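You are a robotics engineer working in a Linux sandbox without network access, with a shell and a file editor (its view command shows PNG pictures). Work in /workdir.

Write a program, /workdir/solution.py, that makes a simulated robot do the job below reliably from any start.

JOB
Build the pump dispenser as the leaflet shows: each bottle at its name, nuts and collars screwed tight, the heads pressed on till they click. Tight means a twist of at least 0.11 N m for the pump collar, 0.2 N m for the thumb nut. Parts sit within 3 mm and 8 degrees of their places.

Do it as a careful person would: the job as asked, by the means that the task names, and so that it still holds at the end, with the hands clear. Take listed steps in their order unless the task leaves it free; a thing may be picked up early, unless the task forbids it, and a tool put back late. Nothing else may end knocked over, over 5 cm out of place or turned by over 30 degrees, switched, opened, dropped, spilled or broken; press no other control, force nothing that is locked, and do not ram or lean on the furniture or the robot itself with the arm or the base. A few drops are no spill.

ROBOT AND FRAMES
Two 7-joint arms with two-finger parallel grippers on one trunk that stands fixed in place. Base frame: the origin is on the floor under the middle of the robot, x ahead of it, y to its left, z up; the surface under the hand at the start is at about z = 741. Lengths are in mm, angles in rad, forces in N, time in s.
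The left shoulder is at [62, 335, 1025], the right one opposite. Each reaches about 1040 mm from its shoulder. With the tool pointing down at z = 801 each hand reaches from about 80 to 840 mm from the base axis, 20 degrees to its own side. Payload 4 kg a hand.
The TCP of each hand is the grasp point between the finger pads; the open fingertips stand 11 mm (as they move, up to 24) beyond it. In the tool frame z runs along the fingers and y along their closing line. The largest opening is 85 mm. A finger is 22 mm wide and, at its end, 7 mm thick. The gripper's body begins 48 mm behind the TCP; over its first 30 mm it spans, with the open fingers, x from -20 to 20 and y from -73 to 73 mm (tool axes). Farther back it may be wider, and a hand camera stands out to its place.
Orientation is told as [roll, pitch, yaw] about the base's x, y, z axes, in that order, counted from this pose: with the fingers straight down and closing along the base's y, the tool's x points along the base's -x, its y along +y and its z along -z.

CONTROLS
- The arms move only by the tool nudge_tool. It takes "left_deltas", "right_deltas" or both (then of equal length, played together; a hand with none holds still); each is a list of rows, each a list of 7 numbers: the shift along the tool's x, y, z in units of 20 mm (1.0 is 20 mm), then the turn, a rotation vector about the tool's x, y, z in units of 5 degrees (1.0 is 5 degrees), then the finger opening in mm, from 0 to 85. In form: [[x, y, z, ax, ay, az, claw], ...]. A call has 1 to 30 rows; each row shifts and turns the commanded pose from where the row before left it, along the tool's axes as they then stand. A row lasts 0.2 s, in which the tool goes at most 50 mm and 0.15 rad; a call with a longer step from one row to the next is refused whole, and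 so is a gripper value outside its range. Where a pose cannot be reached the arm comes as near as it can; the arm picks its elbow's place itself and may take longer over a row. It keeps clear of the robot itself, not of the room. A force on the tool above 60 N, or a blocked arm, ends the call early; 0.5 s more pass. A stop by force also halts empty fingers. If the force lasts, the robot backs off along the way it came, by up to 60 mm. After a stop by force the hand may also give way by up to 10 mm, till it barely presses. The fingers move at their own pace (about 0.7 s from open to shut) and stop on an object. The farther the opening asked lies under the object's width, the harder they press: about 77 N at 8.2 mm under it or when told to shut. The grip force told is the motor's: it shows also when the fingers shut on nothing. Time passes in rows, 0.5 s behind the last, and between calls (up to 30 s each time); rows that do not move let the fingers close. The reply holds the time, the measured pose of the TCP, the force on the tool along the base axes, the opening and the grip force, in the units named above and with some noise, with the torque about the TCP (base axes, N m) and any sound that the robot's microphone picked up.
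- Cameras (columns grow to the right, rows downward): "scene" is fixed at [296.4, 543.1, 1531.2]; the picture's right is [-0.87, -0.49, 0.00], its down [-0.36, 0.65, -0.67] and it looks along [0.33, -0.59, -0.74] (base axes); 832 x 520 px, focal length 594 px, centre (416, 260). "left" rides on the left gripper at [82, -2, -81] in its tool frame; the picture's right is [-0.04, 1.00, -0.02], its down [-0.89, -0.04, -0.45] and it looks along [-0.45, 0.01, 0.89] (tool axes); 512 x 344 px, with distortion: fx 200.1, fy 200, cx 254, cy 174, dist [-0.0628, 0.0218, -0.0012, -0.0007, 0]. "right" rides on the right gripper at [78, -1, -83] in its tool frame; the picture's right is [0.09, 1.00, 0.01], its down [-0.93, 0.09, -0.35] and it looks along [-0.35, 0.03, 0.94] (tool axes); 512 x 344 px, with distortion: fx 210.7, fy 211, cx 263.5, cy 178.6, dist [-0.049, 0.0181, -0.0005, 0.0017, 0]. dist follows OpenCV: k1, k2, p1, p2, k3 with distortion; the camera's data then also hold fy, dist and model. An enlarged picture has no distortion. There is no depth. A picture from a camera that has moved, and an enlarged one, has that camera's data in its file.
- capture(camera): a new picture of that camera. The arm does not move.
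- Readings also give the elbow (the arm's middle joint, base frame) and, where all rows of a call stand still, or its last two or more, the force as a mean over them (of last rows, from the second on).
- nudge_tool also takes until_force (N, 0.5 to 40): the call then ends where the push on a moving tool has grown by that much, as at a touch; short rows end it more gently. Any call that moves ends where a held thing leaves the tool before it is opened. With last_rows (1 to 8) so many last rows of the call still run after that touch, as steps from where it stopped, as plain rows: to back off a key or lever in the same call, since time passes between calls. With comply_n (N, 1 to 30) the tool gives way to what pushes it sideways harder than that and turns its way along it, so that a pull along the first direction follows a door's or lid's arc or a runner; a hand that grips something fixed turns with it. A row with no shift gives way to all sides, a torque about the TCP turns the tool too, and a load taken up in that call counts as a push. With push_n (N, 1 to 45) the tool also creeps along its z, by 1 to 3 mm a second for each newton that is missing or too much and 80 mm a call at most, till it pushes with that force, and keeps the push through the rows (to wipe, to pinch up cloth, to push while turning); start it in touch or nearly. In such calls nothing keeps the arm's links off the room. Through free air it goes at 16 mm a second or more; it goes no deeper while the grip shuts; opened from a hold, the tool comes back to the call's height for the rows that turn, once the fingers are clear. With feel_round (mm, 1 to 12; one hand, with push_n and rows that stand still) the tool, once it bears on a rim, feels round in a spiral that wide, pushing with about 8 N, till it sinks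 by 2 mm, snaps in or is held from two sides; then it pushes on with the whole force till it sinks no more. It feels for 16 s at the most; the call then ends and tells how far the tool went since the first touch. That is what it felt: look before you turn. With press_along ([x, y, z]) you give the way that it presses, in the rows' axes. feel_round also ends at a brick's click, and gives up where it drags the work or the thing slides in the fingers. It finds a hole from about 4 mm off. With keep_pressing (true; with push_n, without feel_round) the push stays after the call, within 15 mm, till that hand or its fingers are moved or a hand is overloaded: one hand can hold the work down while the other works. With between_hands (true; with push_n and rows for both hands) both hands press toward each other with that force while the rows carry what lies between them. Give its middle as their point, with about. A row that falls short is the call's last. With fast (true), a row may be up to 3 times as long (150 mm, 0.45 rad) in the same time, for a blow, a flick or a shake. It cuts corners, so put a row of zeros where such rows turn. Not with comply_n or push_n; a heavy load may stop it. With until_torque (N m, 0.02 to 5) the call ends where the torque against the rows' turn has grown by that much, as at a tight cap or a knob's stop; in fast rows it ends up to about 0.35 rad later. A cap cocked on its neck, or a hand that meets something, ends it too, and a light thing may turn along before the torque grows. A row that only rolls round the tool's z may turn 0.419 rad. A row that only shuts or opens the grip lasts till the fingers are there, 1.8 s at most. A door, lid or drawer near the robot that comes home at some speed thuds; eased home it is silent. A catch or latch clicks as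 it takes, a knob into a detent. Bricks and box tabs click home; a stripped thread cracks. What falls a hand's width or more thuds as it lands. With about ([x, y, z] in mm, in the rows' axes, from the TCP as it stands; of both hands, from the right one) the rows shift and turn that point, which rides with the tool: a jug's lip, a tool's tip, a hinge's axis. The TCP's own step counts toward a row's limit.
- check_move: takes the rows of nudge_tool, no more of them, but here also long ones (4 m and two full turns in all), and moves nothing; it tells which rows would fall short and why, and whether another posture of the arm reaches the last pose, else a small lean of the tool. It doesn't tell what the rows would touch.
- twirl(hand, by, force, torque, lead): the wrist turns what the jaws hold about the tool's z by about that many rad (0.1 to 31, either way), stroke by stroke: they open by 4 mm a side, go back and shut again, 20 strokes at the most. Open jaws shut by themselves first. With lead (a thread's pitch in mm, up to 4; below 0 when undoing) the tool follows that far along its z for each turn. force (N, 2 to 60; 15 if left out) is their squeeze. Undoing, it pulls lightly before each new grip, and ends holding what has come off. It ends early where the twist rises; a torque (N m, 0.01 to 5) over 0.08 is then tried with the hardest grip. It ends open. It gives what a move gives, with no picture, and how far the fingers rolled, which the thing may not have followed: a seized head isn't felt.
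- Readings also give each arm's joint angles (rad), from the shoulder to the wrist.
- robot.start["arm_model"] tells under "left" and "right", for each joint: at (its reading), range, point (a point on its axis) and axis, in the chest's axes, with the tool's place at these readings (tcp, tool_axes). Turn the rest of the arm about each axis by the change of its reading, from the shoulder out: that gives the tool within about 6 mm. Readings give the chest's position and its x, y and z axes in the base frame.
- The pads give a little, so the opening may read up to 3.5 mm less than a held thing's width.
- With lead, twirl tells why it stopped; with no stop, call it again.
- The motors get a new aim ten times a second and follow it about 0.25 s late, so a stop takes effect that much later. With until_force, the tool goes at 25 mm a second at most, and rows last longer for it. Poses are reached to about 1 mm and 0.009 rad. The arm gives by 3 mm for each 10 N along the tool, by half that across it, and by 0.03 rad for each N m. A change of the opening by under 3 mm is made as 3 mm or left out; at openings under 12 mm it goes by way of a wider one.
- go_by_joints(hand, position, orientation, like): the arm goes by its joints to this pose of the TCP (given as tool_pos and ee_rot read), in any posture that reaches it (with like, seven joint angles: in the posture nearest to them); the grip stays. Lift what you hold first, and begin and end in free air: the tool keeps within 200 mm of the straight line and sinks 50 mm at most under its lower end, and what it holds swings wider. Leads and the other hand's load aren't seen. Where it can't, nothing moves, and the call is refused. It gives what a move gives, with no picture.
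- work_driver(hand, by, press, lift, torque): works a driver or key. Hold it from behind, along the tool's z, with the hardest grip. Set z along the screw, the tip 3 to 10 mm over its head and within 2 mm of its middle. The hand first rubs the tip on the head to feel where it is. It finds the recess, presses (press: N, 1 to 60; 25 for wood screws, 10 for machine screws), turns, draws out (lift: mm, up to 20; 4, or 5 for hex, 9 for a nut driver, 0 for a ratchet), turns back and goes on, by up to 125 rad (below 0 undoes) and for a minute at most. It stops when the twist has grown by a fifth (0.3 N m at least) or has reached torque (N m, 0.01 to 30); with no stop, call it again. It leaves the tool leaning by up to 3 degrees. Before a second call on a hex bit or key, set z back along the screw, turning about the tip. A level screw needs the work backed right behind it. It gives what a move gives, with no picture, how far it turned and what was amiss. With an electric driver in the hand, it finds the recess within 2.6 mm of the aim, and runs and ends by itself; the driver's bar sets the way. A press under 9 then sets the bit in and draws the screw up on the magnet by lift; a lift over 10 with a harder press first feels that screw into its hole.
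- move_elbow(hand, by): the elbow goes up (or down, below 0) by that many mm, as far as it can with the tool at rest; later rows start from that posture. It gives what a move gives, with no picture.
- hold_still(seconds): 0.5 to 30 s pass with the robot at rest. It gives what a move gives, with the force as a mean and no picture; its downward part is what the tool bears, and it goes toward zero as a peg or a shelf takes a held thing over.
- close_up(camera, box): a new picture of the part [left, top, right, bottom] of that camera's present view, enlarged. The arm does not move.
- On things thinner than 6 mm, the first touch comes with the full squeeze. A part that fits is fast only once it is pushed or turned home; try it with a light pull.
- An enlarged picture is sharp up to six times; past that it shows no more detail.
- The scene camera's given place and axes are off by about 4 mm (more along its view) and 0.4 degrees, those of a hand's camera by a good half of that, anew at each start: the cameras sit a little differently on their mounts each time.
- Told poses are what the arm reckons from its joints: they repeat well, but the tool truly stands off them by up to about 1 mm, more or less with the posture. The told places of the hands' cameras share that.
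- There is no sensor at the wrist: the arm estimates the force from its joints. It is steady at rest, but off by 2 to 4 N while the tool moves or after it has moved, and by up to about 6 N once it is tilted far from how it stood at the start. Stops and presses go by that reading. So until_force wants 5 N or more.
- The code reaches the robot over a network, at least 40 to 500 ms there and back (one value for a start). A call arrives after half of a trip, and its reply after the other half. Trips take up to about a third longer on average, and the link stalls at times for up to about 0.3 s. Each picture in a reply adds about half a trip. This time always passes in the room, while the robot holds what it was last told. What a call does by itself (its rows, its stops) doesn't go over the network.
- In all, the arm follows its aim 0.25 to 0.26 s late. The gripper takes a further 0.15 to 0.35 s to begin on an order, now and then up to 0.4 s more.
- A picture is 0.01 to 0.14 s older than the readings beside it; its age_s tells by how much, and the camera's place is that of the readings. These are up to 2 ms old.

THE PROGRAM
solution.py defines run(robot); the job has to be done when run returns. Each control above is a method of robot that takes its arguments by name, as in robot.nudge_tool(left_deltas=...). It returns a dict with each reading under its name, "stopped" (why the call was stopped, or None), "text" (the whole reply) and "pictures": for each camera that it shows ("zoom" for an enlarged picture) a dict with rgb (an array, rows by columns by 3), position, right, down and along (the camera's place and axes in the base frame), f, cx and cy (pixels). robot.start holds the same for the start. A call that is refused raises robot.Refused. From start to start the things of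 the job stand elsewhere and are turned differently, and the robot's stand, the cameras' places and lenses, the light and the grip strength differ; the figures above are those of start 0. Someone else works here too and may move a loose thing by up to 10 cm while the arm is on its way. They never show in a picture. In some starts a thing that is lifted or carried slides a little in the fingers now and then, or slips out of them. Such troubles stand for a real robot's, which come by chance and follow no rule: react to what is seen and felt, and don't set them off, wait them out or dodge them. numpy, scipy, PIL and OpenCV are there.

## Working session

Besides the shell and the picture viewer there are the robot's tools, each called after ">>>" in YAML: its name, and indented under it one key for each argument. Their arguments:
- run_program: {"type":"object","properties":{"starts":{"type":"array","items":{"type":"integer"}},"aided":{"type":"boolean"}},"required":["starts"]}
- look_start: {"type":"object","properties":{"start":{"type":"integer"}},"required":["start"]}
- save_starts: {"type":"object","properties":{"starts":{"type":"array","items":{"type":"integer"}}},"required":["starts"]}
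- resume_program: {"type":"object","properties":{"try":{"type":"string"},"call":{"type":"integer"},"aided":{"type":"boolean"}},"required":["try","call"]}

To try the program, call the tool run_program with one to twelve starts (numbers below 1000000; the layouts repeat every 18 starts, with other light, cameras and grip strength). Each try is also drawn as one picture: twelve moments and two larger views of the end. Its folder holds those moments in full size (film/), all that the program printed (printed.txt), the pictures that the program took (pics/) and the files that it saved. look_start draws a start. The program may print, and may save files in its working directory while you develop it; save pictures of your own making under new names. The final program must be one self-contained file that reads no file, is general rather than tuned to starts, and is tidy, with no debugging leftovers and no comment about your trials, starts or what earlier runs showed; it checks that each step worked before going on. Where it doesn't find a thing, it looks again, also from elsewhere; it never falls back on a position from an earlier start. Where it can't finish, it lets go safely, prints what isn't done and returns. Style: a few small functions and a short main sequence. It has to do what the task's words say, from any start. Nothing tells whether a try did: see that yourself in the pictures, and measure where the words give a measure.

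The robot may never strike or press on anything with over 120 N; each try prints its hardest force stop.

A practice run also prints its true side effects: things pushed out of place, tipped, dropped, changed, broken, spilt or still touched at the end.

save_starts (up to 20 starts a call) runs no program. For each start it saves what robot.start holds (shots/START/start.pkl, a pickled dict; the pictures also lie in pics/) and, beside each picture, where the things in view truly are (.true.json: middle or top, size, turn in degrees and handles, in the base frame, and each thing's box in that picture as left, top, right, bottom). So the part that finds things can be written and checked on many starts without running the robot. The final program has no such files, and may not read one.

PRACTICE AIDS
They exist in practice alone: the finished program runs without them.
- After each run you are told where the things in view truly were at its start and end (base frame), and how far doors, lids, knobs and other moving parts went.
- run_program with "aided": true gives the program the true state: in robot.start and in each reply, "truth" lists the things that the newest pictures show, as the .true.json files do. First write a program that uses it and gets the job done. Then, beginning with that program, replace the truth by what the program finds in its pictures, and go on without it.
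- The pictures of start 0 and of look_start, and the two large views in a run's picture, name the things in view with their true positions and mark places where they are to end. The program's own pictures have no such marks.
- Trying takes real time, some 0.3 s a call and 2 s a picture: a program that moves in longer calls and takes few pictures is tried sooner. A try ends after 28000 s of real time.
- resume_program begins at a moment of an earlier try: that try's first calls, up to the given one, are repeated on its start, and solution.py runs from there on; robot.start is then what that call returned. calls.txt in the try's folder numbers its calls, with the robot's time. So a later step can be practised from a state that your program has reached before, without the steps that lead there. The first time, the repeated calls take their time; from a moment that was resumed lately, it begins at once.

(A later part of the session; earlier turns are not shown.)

>>> run_program:
  starts: [0]
  aided: true

```text
start 0: the program ran to its end; ended at 4 s after 9 calls; force stops 0; side effects: none; picture: runs/002_start0/film.png
truly, at the start (base frame, mm): dispenser stand middle [711.0, -32.0, 808.0], turned -106.0 degrees; shampoo refill bottle middle [660.0, 350.0, 803.0], turned -121.0 degrees; dip tube pump middle [787.0, -313.0, 818.0], turned -95.0 degrees; conditioner refill bottle middle [782.0, 160.0, 803.0], turned -114.0 degrees; dip tube pump middle [769.0, -359.0, 818.0], turned -54.0 degrees; body wash refill bottle middle [714.0, 253.0, 803.0], turned -79.0 degrees; dip tube pump middle [751.0, -405.0, 818.0], turned 135.0 degrees; locking bar middle [566.0, 177.0, 756.0], turned 87.0 degrees; pump collar middle [713.0, 161.0, 752.0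], turned -94.0 degrees; pump head middle [665.0, -248.0, 749.0], turned -147.0 degrees; pump collar middle [494.0, -212.0, 752.0], turned -114.0 degrees; pump head middle [586.0, -272.0, 749.0], turned -64.0 degrees; pump collar middle [666.0, -389.0, 752.0], turned -101.0 degrees; pump head middle [633.0, 207.0, 749.0], turned 74.0 degrees; thumb nut middle [769.0, -239.0, 748.0], turned -106.0 degrees; thumb nut middle [515.0, -122.0, 748.0], turned -97.0 degrees
truly, at the end (base frame, mm): dispenser stand middle [711.0, -32.0, 808.0], turned -106.0 degrees; shampoo refill bottle middle [660.0, 350.0, 803.0], turned -121.0 degrees; dip tube pump middle [787.0, -313.0, 818.0], turned -95.0 degrees; conditioner refill bottle middle [782.0, 160.0, 803.0], turned -114.0 degrees; dip tube pump middle [769.0, -359.0, 818.0], turned -54.0 degrees; body wash refill bottle middle [714.0, 253.0, 803.0], turned -79.0 degrees; dip tube pump middle [751.0, -405.0, 818.0], turned 135.0 degrees; locking bar middle [566.0, 177.0, 756.0], turned 87.0 degrees; pump collar middle [713.0, 161.0, 752.0], turned -94.0 degrees; pump head middle [665.0, -248.0, 749.0], turned -147.0 degrees; pump collar middle [494.0, -212.0, 752.0], turned -114.0 degrees; pump head middle [586.0, -272.0, 749.0], turned -64.0 degrees; pump collar middle [666.0, -389.0, 752.0], turned -101.0 degrees; pump head middle [633.0, 207.0, 749.0], turned 74.0 degrees; thumb nut middle [769.0, -239.0, 748.0], turned -106.0 degrees; thumb nut middle [515.0, -122.0, 748.0], turned -97.0 degrees
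s at the shoulder); short by 8.0 mm and 0.0 rad)
right_tool_pos: [449.0, -306.1, 1091.4]
right_ee_rot: [-0.002, 0.0, 0.0]
right_force: [0.1, 0.2, -0.2]
right_moment: [0.01, 0.0, 0.06]
right_gripper_width: 85.3
right_grip_force: 0.0
right_joint angles: [-0.808, 0.48, -1.372, 1.478, 0.471, 1.562, 2.597]
right_elbow: [182.9, -473.9, 1400.8]
left joints allow a turn about the tool's z of: [0.349, -5.585]
chest position: [0.1, 0.0, 1025.0]
chest axes: [[1.0, 0.0, 0.0], [0.0, 1.0, 0.0], [0.0, 0.0, 1.0]] [] ['stopped', 'text', 'time_s', 'left_tool_pos', 'left_ee_rot', 'left_force', 'left_moment', 'left_gripper_width', 'left_grip_force', 'left_joint angles', 'left_elbow', 'left hand out of reach, approached as far as the arm can', 'right_tool_pos', 'right_ee_rot', 'right_force', 'right_moment', 'right_gripper_width', 'right_grip_force', 'right_joint angles', 'right_elbow', "left joints allow a turn about the tool's z of", 'chest position', 'chest axes', 'truth', 'pictures']
taken
time_s: 3.7
left_tool_pos: [720.1, -0.1, 1050.9]
left_ee_rot: [0.0, -0.496, -0.003]
left_force: [-1.1, 0.3, 0.0]
left_moment: [-0.13, -0.25, 0.0]
left_gripper_width: 85.3
left_grip_force: 0.0
left_joint angles: [0.456, 0.799, -0.314, 0.787, 0.548, 1.197, 2.407]
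left_elbow: [332.0, 202.9, 1319.1]
right_tool_pos: [449.0, -306.1, 1091.3]
right_ee_rot: [0.0, 0.0, 0.0]
right_force: [-0.1, 1.5, 1.5]
right_moment: [-0.11, 0.0, -0.02]
right_gripper_width: 85.3
right_grip_force: 0.1
right_joint angles: [-0.808, 0.482, -1.372, 1.478, 0.471, 1.562, 2.597]
right_elbow: [182.9, -473.9, 1400.8]
left joints allow a turn about the tool's z of: [0.698, -5.934]
chest position: [0.1, 0.0, 1025.0]
chest axes: [[1.0, 0.0, 0.0], [0.0, 1.0, 0.0], [0.0, 0.0, 1.0]]
1.94 times; it has an f, cx and cy of its own {'position': array([ 609.5,   -2.2, 1084.3]), 'right': array([0.0231, 0.999 , 0.0378]), 'down': array([ 0.5729, -0.0443,  0.8184]), 'along': array([ 0.8193,  0.0028, -0.5734]), 'f': 387.5, 'cx': 251.3, 'cy': 176.2, 'age_s': 0.033} (346, 512, 3) ['stopped', 'text', '1.94 times; it has an f, cx and cy of its own', 'truth', 'pictures']
0.96 times; it has an f, cx and cy of its own {'position': array([ 609.5,   -2.2, 1084.2]), 'right': array([0.0232, 0.999 , 0.0377]), 'down': array([ 0.5726, -0.0442,  0.8187]), 'along': array([ 0.8195,  0.0026, -0.5731]), 'f': 191.6, 'cx': 253.3, 'cy': 174.2, 'age_s': 0.036} (346, 512, 3) ['stopped', 'text', '0.96 times; it has an f, cx and cy of its own', 'truth', 'pictures']
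```

```bash
cd /workdir; ls runs/002_start0 runs/002_start0/pics; cat runs/002_start0/calls.txt; cut -c1-700 runs/002_start0/printed.txt | head -16; python3 - <<'E'
from PIL import Image
import glob
fs=sorted(glob.glob('runs/002_start0/pics/*.png'))
for f in fs: print(f, Image.open(f).size)
E
```

```text
runs/002_start0:
calls.txt
film
film.png
pics
printed.txt
solution.py

runs/002_start0/pics:
000_left.json
000_left.png
000_right.json
000_right.png
000_scene.json
000_scene.png
001_zoom.json
001_zoom.png
002_zoom.json
002_zoom.png
003_zoom.json
003_zoom.png
005_left.json
005_left.png
007_left.json
007_left.png
008_zoom.json
008_zoom.png
009_zoom.json
009_zoom.png
1 0.1 s close_up
2 0.1 s close_up
3 0.2 s close_up
4 2.1 s nudge_tool
5 2.2 s capture
6 3.7 s nudge_tool
7 3.8 s capture
8 3.9 s close_up
9 3.9 s close_up
[{'name': 'dispenser stand', 'centre': [711.0, -32.0, 808.0], 'size': [279.0, 88.0, 134.0], 'yaw': -106.0, 'tilt': 0, 'foot_top_z': [741.0, 875.0]}, {'name': 'shampoo refill bottle', 'centre': [660.0, 350.0, 803.0], 'size': [48.0, 39.0, 124.0], 'yaw': -121.0, 'tilt': 0, 'foot_top_z': [741.0, 865.0]}, {'name': 'dip tube pump', 'centre': [787.0, -313.0, 818.0], 'size': [24.0, 24.0, 129.0], 'yaw': -95.0, 'tilt': 0, 'foot_top_z': [754.0, 883.0]}, {'name': 'conditioner refill bottle', 'centre': [782.0, 160.0, 803.0], 'size': [48.0, 39.0, 124.0], 'yaw': -114.0, 'tilt': 0, 'foot_top_z': [741.0, 865.0]}, {'name': 'dip tube pump', 'centre': [769.0, -359.0, 818.0], 'size': [24.0, 24.0, 129.0], 'yaw': 
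1.62 times; it has an f, cx and cy of its own {'position': array([ 296.4,  543.1, 1531.2]), 'right': array([-0.8733, -0.4872,  0.    ]), 'down': array([-0.3612,  0.6474, -0.6711]), 'along': array([ 0.327 , -0.5861, -0.7413]), 'f': 964.6, 'cx': 676.0, 'cy': 390.0, 'age_s': 0.057} (520, 832, 3) ['stopped', 'text', '1.62 times; it has an f, cx and cy of its own', 'truth', 'pictures']
time_s: 2.1
left_tool_pos: [593.4, 3.5, 1100.0]
left_ee_rot: [0.0, 0.0, 0.0]
left_force: [-1.2, 2.6, 0.0]
left_moment: [-0.45, -0.1, 0.11]
left_gripper_width: 85.3
left_grip_force: 0.0
left_joint angles: [0.536, 0.986, -0.257, 0.089, 0.243, 2.068, 2.58]
left_elbow: [363.9, 155.9, 1258.1]
left hand out of reach, approached as far as the arm can: row 5 (row 5: joint 6 at its end (1 is at the shoulder); short by 8.0 mm and 0.0 rad)
right_tool_pos: [449.0, -306.1, 1091.4]
right_ee_rot: [-0.002, 0.0, 0.0]
right_force: [0.1, 0.2, -0.2]
right_moment: [0.01, 0.0, 0.06]
runs/002_start0/pics/000_left.png (512, 344)
runs/002_start0/pics/000_right.png (512, 344)
runs/002_start0/pics/000_scene.png (832, 520)
runs/002_start0/pics/001_zoom.png (832, 520)
runs/002_start0/pics/002_zoom.png (832, 520)
runs/002_start0/pics/003_zoom.png (832, 520)
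runs/002_start0/pics/005_left.png (512, 344)
runs/002_start0/pics/007_left.png (512, 344)
runs/002_start0/pics/008_zoom.png (512, 346)
runs/002_start0/pics/009_zoom.png (512, 346)
```

View /workdir/runs/002_start0/pics/001_zoom.png

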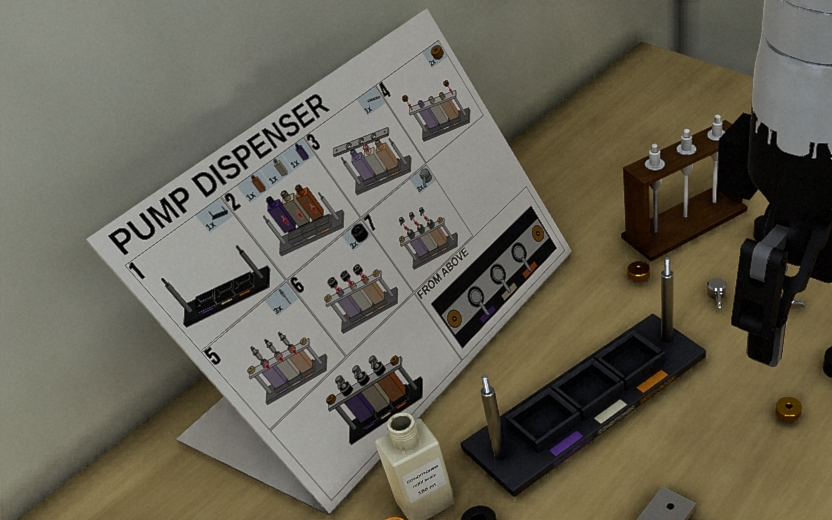

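View /workdir/runs/002_start0/pics/002_zoom.png

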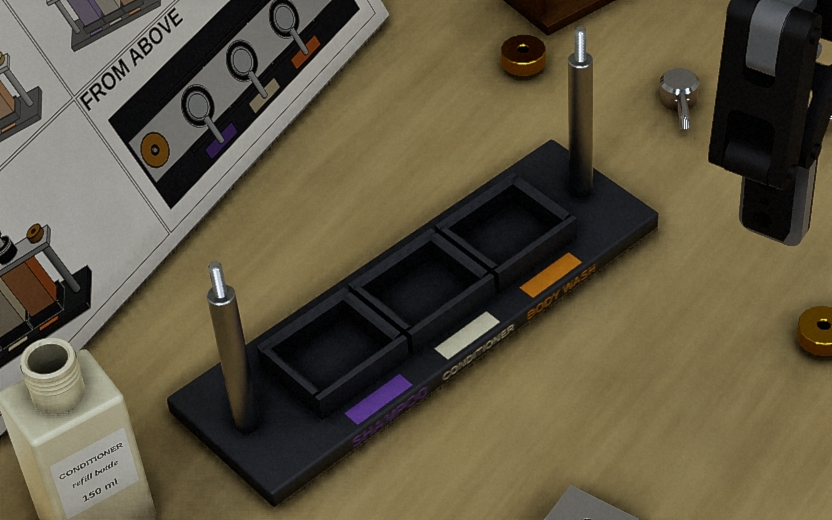

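View /workdir/runs/002_start0/pics/003_zoom.png

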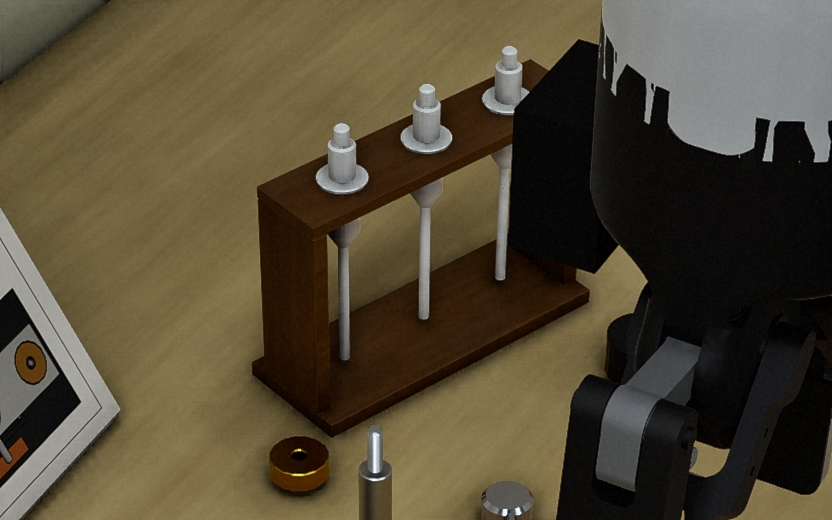

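View /workdir/runs/002_start0/pics/007_left.png

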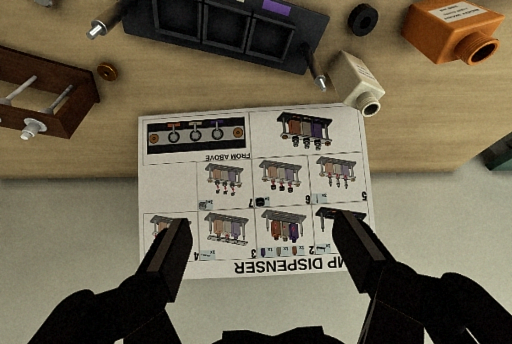

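```bash
cd /workdir; cat >> dev/base0.py <<'E'
def proj(c, P):
    d=np.asarray(P,float)-c['position']; x=d@c['right']/(d@c['along']); y=d@c['down']/(d@c['along'])
    if 'dist' in c:
        k1,k2,p1,p2,k3=c['dist']; r2=x*x+y*y; g=1+k1*r2+k2*r2*r2
        x,y=x*g+2*p1*x*y+p2*(r2+2*x*x), y*g+p1*(r2+2*y*y)+2*p2*x*y
    return np.stack([c['cx']+c['f']*x, c['cy']+c.get('fy',c['f'])*y],-1)
def zoom(robot,name,c,P,k):
    u,v=proj(c,P); h,w=c['rgb'].shape[:2]
    return robot.close_up(camera=name, box=[int(max(0,u-w/2/k)),int(max(0,v-h/2/k)),int(min(w,u+w/2/k)),int(min(h,v+h/2/k))])['pictures']['zoom']
E
cat dev/base0.py > solution.py; cat >> solution.py <<'E'
def run(robot):
    c=robot.start['pictures']['scene']
    for b in [[120,140,250,220],[230,135,360,215],[140,195,270,275],[240,185,370,265],[190,250,300,320],[290,230,400,300]]:
        robot.close_up(camera='scene', box=b)
    for t in robot.start['truth']:
        print(t)
        p=np.array(t['centre']); 
        if 'bottle' in t['name'] or 'dip' in t['name']: p[2]+=35
        zoom(robot,'scene',c,p,3 if 'stand' in t['name'] or 'bar' in t['name'] else 6)
E
```

```text
(no output)
```

>>> run_program:
  starts: [16]
  aided: true

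```text
start 16: the program ran to its end; ended at 9 s after 22 calls; force stops 0; side effects: none; picture: runs/003_start16/film.png
truly, at the start (base frame, mm): dispenser stand middle [715.0, -82.0, 807.0], turned -110.0 degrees; shampoo refill bottle middle [769.0, 311.0, 803.0], turned -85.0 degrees; dip tube pump middle [751.0, -307.0, 818.0], turned 88.0 degrees; conditioner refill bottle middle [796.0, 179.0, 803.0], turned -116.0 degrees; dip tube pump middle [737.0, -356.0, 818.0], turned 69.0 degrees; body wash refill bottle middle [760.0, 113.0, 803.0], turned -98.0 degrees; dip tube pump middle [723.0, -404.0, 818.0], turned 118.0 degrees; locking bar middle [617.0, 194.0, 756.0], turned 106.0 degrees; pump collar middle [571.0, -191.0, 751.0], turned -100.0 degrees; pump head middle [719.0, 236.0, 748.0], turned -115.0 degrees; pump collar middle [675.0, -301.0, 751.0], turned -88.0 degrees; pump head middle [453.0, -235.0, 748.0], turned -90.0 degrees; pump collar middle [647.0, -397.0, 751.0], turned -105.0 degrees; pump head middle [476.0, -372.0, 748.0], turned -103.0 degrees; thumb nut middle [696.0, 164.0, 747.0], turned -104.0 degrees; thumb nut middle [505.0, -195.0, 747.0], turned -90.0 degrees
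truly, at the end (base frame, mm): dispenser stand middle [715.0, -82.0, 807.0], turned -110.0 degrees; shampoo refill bottle middle [769.0, 311.0, 803.0], turned -85.0 degrees; dip tube pump middle [751.0, -307.0, 818.0], turned 88.0 degrees; conditioner refill bottle middle [796.0, 179.0, 803.0], turned -116.0 degrees; dip tube pump middle [737.0, -356.0, 818.0], turned 69.0 degrees; body wash refill bottle middle [760.0, 113.0, 803.0], turned -98.0 degrees; dip tube pump middle [723.0, -404.0, 818.0], turned 118.0 degrees; locking bar middle [617.0, 194.0, 756.0], turned 106.0 degrees; pump collar middle [571.0, -191.0, 751.0], turned -100.0 degrees; pump head middle [719.0, 236.0, 748.0], turned -115.0 degrees; pump collar middle [675.0, -301.0, 751.0], turned -88.0 degrees; pump head middle [453.0, -235.0, 748.0], turned -90.0 degrees; pump collar middle [647.0, -397.0, 751.0], turned -105.0 degrees; pump head middle [476.0, -372.0, 748.0], turned -103.0 degrees; thumb nut middle [696.0, 164.0, 747.0], turned -104.0 degrees; thumb nut middle [505.0, -195.0, 747.0], turned -90.0 degrees
{'name': 'dispenser stand', 'centre': [715.0, -82.0, 807.0], 'size': [282.0, 89.0, 135.0], 'yaw': -110.0, 'tilt': 0, 'foot_top_z': [740.0, 875.0]}
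{'name': 'shampoo refill bottle', 'centre': [769.0, 311.0, 803.0], 'size': [48.0, 40.0, 125.0], 'yaw': -85.0, 'tilt': 0, 'foot_top_z': [740.0, 865.0]}
{'name': 'dip tube pump', 'centre': [751.0, -307.0, 818.0], 'size': [24.0, 24.0, 131.0], 'yaw': 88.0, 'tilt': 0, 'foot_top_z': [752.0, 883.0]}
{'name': 'conditioner refill bottle', 'centre': [796.0, 179.0, 803.0], 'size': [48.0, 40.0, 125.0], 'yaw': -116.0, 'tilt': 0, 'foot_top_z': [740.0, 865.0]}
{'name': 'dip tube pump', 'centre': [737.0, -356.0, 818.0], 'size': [24.0, 24.0, 131.0], 'yaw': 69.0, 'tilt': 0, 'foot_top_z': [752.0, 883.0]}
{'name': 'body wash refill bottle', 'centre': [760.0, 113.0, 803.0], 'size': [48.0, 40.0, 125.0], 'yaw': -98.0, 'tilt': 0, 'foot_top_z': [740.0, 865.0]}
{'name': 'dip tube pump', 'centre': [723.0, -404.0, 818.0], 'size': [24.0, 24.0, 131.0], 'yaw': 118.0, 'tilt': 0, 'foot_top_z': [752.0, 883.0]}
{'name': 'locking bar', 'centre': [617.0, 194.0, 756.0], 'size': [276.0, 40.0, 8.0], 'yaw': 106.0, 'tilt': 0, 'foot_top_z': [752.0, 760.0]}
{'name': 'pump collar', 'centre': [571.0, -191.0, 751.0], 'size': [34.0, 34.0, 22.0], 'yaw': -100.0, 'tilt': 0, 'foot_top_z': [740.0, 762.0]}
{'name': 'pump head', 'centre': [719.0, 236.0, 748.0], 'size': [24.0, 50.0, 17.0], 'yaw': -115.0, 'tilt': 0, 'foot_top_z': [740.0, 757.0]}
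{'name': 'pump collar', 'centre': [675.0, -301.0, 751.0], 'size': [34.0, 34.0, 22.0], 'yaw': -88.0, 'tilt': 0, 'foot_top_z': [740.0, 762.0]}
{'name': 'pump head', 'centre': [453.0, -235.0, 748.0], 'size': [24.0, 50.0, 17.0], 'yaw': -90.0, 'tilt': 0, 'foot_top_z': [740.0, 757.0]}
{'name': 'pump collar', 'centre': [647.0, -397.0, 751.0], 'size': [34.0, 34.0, 22.0], 'yaw': -105.0, 'tilt': 0, 'foot_top_z': [740.0, 762.0]}
{'name': 'pump head', 'centre': [476.0, -372.0, 748.0], 'size': [24.0, 50.0, 17.0], 'yaw': -103.0, 'tilt': 0, 'foot_top_z': [740.0, 757.0]}
{'name': 'thumb nut', 'centre': [696.0, 164.0, 747.0], 'size': [28.0, 28.0, 15.0], 'yaw': -104.0, 'tilt': 0, 'foot_top_z': [740.0, 755.0]}
{'name': 'thumb nut', 'centre': [505.0, -195.0, 747.0], 'size': [28.0, 28.0, 15.0], 'yaw': -90.0, 'tilt': 0, 'foot_top_z': [740.0, 755.0]}
```

```bash
cd /workdir; cat > dev/mont.py <<'E'
import sys
from PIL import Image, ImageDraw
def mont(fs,out,cols,scale=1,crop=None):
    ims=[Image.open(f).convert('RGB') for f in fs]
    if crop: ims=[i.crop((i.width//2-crop[0]//2,i.height//2-crop[1]//2,i.width//2+crop[0]//2,i.height//2+crop[1]//2)) for i in ims]
    w=int(max(i.width for i in ims)*scale); h=int(max(i.height for i in ims)*scale)
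    M=Image.new('RGB',(w*cols,h*((len(ims)+cols-1)//cols)))
    for k,i in enumerate(ims):
        i=i.resize((int(i.width*scale),int(i.height*scale)),Image.LANCZOS)
        ImageDraw.Draw(i).text((3,3),fs[k].split('/')[-1][:-4],fill=(255,255,0))
        M.paste(i,((k%cols)*w,(k//cols)*h))
    M.save(out)
if __name__=='__main__':
    mont(sys.argv[4:],sys.argv[1],int(sys.argv[2]),float(sys.argv[3]))
E
d=$(ls -d runs/* | tail -1); python3 dev/mont.py /tmp/a.png 2 1 $d/pics/00[1-6]_zoom.png; ls $d/pics/*.png; cat $d/printed.txt | cut -c1-120
```

```text
runs/003_start16/pics/000_left.png
runs/003_start16/pics/000_right.png
runs/003_start16/pics/000_scene.png
runs/003_start16/pics/001_zoom.png
runs/003_start16/pics/002_zoom.png
runs/003_start16/pics/003_zoom.png
runs/003_start16/pics/004_zoom.png
runs/003_start16/pics/005_zoom.png
runs/003_start16/pics/006_zoom.png
runs/003_start16/pics/007_zoom.png
runs/003_start16/pics/008_zoom.png
runs/003_start16/pics/009_zoom.png
runs/003_start16/pics/010_zoom.png
runs/003_start16/pics/011_zoom.png
runs/003_start16/pics/012_zoom.png
runs/003_start16/pics/013_zoom.png
runs/003_start16/pics/015_zoom.png
runs/003_start16/pics/016_zoom.png
runs/003_start16/pics/017_zoom.png
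runs/003_start16/pics/018_zoom.png
runs/003_start16/pics/019_zoom.png
runs/003_start16/pics/020_zoom.png
runs/003_start16/pics/021_zoom.png
runs/003_start16/pics/022_zoom.png
runs/003_start16/pics/023_zoom.png
{'name': 'dispenser stand', 'centre': [715.0, -82.0, 807.0], 'size': [282.0, 89.0, 135.0], 'yaw': -110.0, 'tilt': 0, 'fo
{'name': 'shampoo refill bottle', 'centre': [769.0, 311.0, 803.0], 'size': [48.0, 40.0, 125.0], 'yaw': -85.0, 'tilt': 0,
{'name': 'dip tube pump', 'centre': [751.0, -307.0, 818.0], 'size': [24.0, 24.0, 131.0], 'yaw': 88.0, 'tilt': 0, 'foot_t
{'name': 'conditioner refill bottle', 'centre': [796.0, 179.0, 803.0], 'size': [48.0, 40.0, 125.0], 'yaw': -116.0, 'tilt
{'name': 'dip tube pump', 'centre': [737.0, -356.0, 818.0], 'size': [24.0, 24.0, 131.0], 'yaw': 69.0, 'tilt': 0, 'foot_t
{'name': 'body wash refill bottle', 'centre': [760.0, 113.0, 803.0], 'size': [48.0, 40.0, 125.0], 'yaw': -98.0, 'tilt': 
{'name': 'dip tube pump', 'centre': [723.0, -404.0, 818.0], 'size': [24.0, 24.0, 131.0], 'yaw': 118.0, 'tilt': 0, 'foot_
{'name': 'locking bar', 'centre': [617.0, 194.0, 756.0], 'size': [276.0, 40.0, 8.0], 'yaw': 106.0, 'tilt': 0, 'foot_top_
{'name': 'pump collar', 'centre': [571.0, -191.0, 751.0], 'size': [34.0, 34.0, 22.0], 'yaw': -100.0, 'tilt': 0, 'foot_to
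{'name': 'pump head', 'centre': [719.0, 236.0, 748.0], 'size': [24.0, 50.0, 17.0], 'yaw': -115.0, 'tilt': 0, 'foot_top_z
{'name': 'pump collar', 'centre': [675.0, -301.0, 751.0], 'size': [34.0, 34.0, 22.0], 'yaw': -88.0, 'tilt': 0, 'foot_top
{'name': 'pump head', 'centre': [453.0, -235.0, 748.0], 'size': [24.0, 50.0, 17.0], 'yaw': -90.0, 'tilt': 0, 'foot_top_z
{'name': 'pump collar', 'centre': [647.0, -397.0, 751.0], 'size': [34.0, 34.0, 22.0], 'yaw': -105.0, 'tilt': 0, 'foot_to
{'name': 'pump head', 'centre': [476.0, -372.0, 748.0], 'size': [24.0, 50.0, 17.0], 'yaw': -103.0, 'tilt': 0, 'foot_top_
{'name': 'thumb nut', 'centre': [696.0, 164.0, 747.0], 'size': [28.0, 28.0, 15.0], 'yaw': -104.0, 'tilt': 0, 'foot_top_z
{'name': 'thumb nut', 'centre': [505.0, -195.0, 747.0], 'size': [28.0, 28.0, 15.0], 'yaw': -90.0, 'tilt': 0, 'foot_top_z
```

View /tmp/a.png

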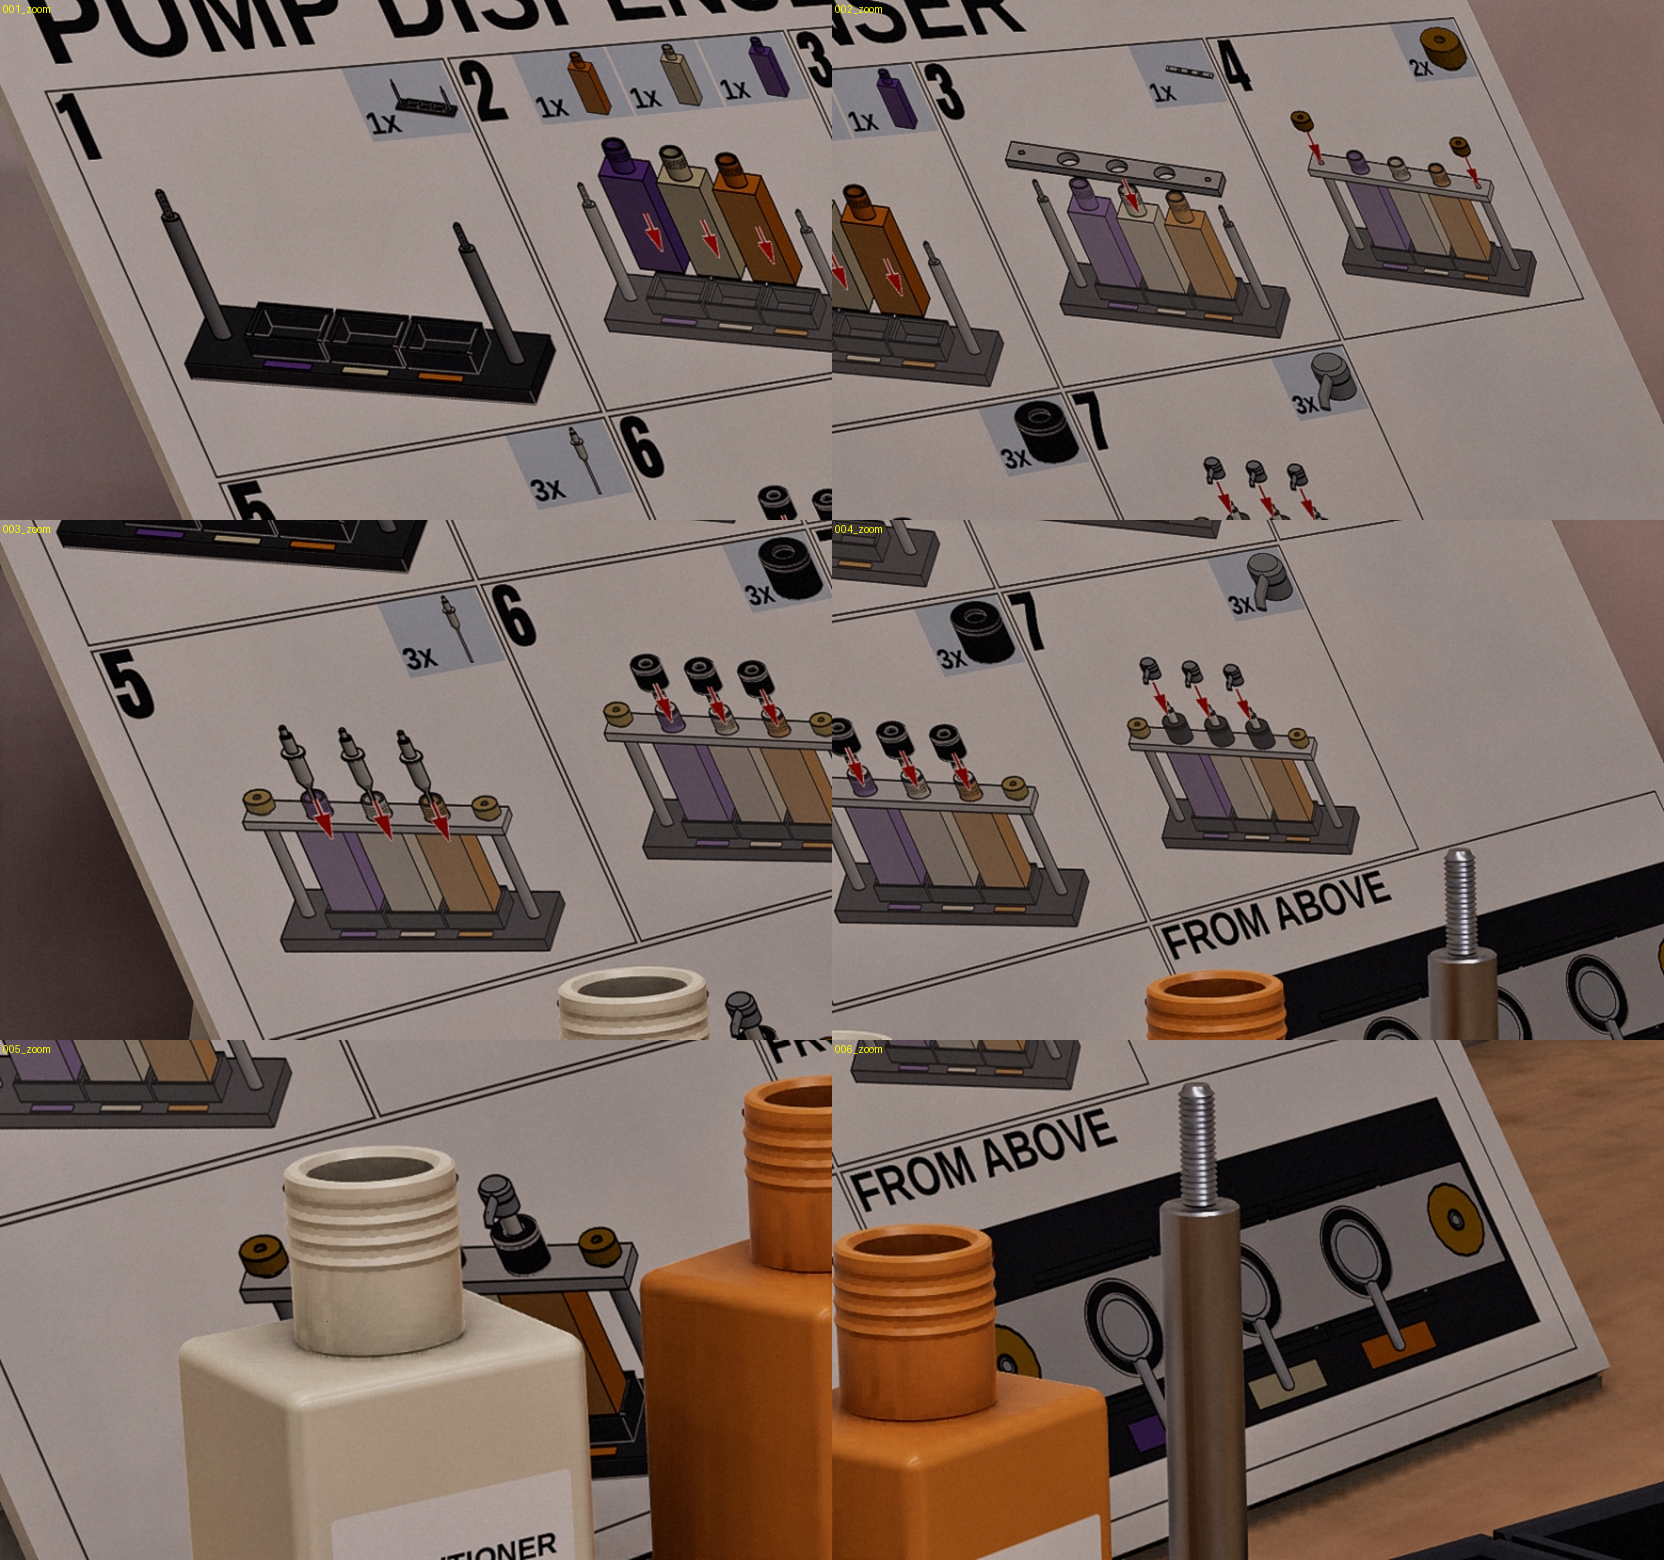

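```bash
cd /workdir; d=runs/003_start16/pics; python3 dev/mont.py /tmp/a.png 2 1 $d/007_zoom.png $d/011_zoom.png $d/015_zoom.png $d/016_zoom.png $d/017_zoom.png $d/022_zoom.png
python3 - <<'E'
import json,glob,collections
for s in range(18):
    seen={}
    for f in glob.glob(f'shots/{s}/pics/*.true.json'):
        for t in json.load(open(f))['things']:
            seen[(t['name'],tuple(t['centre']))]=t
    print(s,[(t['name'][:4],int(t['centre'][0]),int(t['centre'][1]),int(t['yaw'])) for t in seen.values() if 'bottle' in t['name'] or 'head' in t['name']])
E
```

```text
0 [('sham', 660, 350, -121), ('cond', 782, 160, -114), ('body', 714, 253, -79), ('pump', 665, -248, -147), ('pump', 586, -272, -64), ('pump', 633, 207, 74)]
1 [('sham', 825, 160, -111), ('cond', 645, 352, -95), ('body', 748, 266, -84), ('pump', 474, -209, -126), ('pump', 711, 175, -108), ('pump', 562, -424, -63)]
2 [('sham', 750, 105, -88), ('cond', 755, 307, -93), ('body', 769, 174, -84), ('pump', 563, -274, -115), ('pump', 458, -363, -122), ('pump', 685, 93, -54)]
3 [('sham', 648, 239, -68), ('cond', 741, 176, 75), ('body', 816, 129, 91), ('pump', 519, -368, -100), ('pump', 519, -314, -73), ('pump', 642, 37, 88)]
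4 [('sham', 686, 323, 118), ('cond', 767, 141, 90), ('body', 750, 220, -89), ('pump', 603, -242, -91), ('pump', 484, -204, -113), ('pump', 505, -382, -94)]
5 [('sham', 808, 138, 110), ('cond', 899, 199, -146), ('body', 837, 41, 79), ('pump', 518, -223, -66), ('pump', 564, -276, -93), ('pump', 631, -441, 53)]
6 [('sham', 749, 102, -75), ('cond', 786, 256, 88), ('body', 862, 273, 93), ('pump', 527, -233, -98), ('pump', 586, -309, -79), ('pump', 726, 271, 51)]
7 [('sham', 735, 98, -101), ('cond', 809, 151, 105), ('body', 688, 220, 64), ('pump', 515, -237, -99), ('pump', 648, -321, 122), ('pump', 661, -414, 78)]
8 [('sham', 759, 106, -106), ('cond', 835, 270, -110), ('body', 751, 207, -132), ('pump', 621, 272, -67), ('pump', 549, -345, -76), ('pump', 416, -273, -84)]
9 [('sham', 628, 172, -101), ('cond', 677, 253, -118), ('body', 753, 153, -112), ('pump', 591, -244, -110), ('pump', 486, -249, -78), ('pump', 670, -240, 109)]
10 [('sham', 737, 167, -72), ('cond', 649, 376, -118), ('body', 803, 266, -52), ('pump', 550, -77, -110), ('pump', 552, -270, -69), ('pump', 629, 181, 79)]
11 [('sham', 725, 357, 120), ('cond', 634, 257, 122), ('body', 730, 456, -68), ('pump', 499, -141, -46), ('pump', 655, 352, -109), ('pump', 591, -156, -76)]
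12 [('sham', 595, 439, -135), ('cond', 692, 411, -96), ('body', 724, 267, -43), ('pump', 731, -164, 127), ('pump', 621, 240, -80), ('pump', 453, -165, -106)]
13 [('sham', 662, 299, -80), ('cond', 727, 363, -67), ('body', 636, 427, -124), ('pump', 479, -97, -75), ('pump', 673, -170, -59), ('pump', 581, -336, -85)]
14 [('sham', 788, 33, -79), ('cond', 834, 139, -91), ('body', 709, 240, -112), ('pump', 609, -162, -101), ('pump', 598, -215, -100), ('pump', 683, -341, -81)]
15 [('sham', 838, 254, -137), ('cond', 831, 55, -85), ('body', 738, 237, -73), ('pump', 556, -286, -126), ('pump', 752, -297, -169), ('pump', 654, -442, -120)]
16 [('sham', 769, 311, -85), ('cond', 796, 179, -116), ('body', 760, 113, -98), ('pump', 719, 236, -115), ('pump', 453, -235, -90), ('pump', 476, -372, -103)]
17 [('sham', 714, 287, -62), ('cond', 699, 370, 90), ('body', 589, 476, 65), ('pump', 640, -152, -61), ('pump', 628, 341, -53), ('pump', 715, -96, 115)]
```

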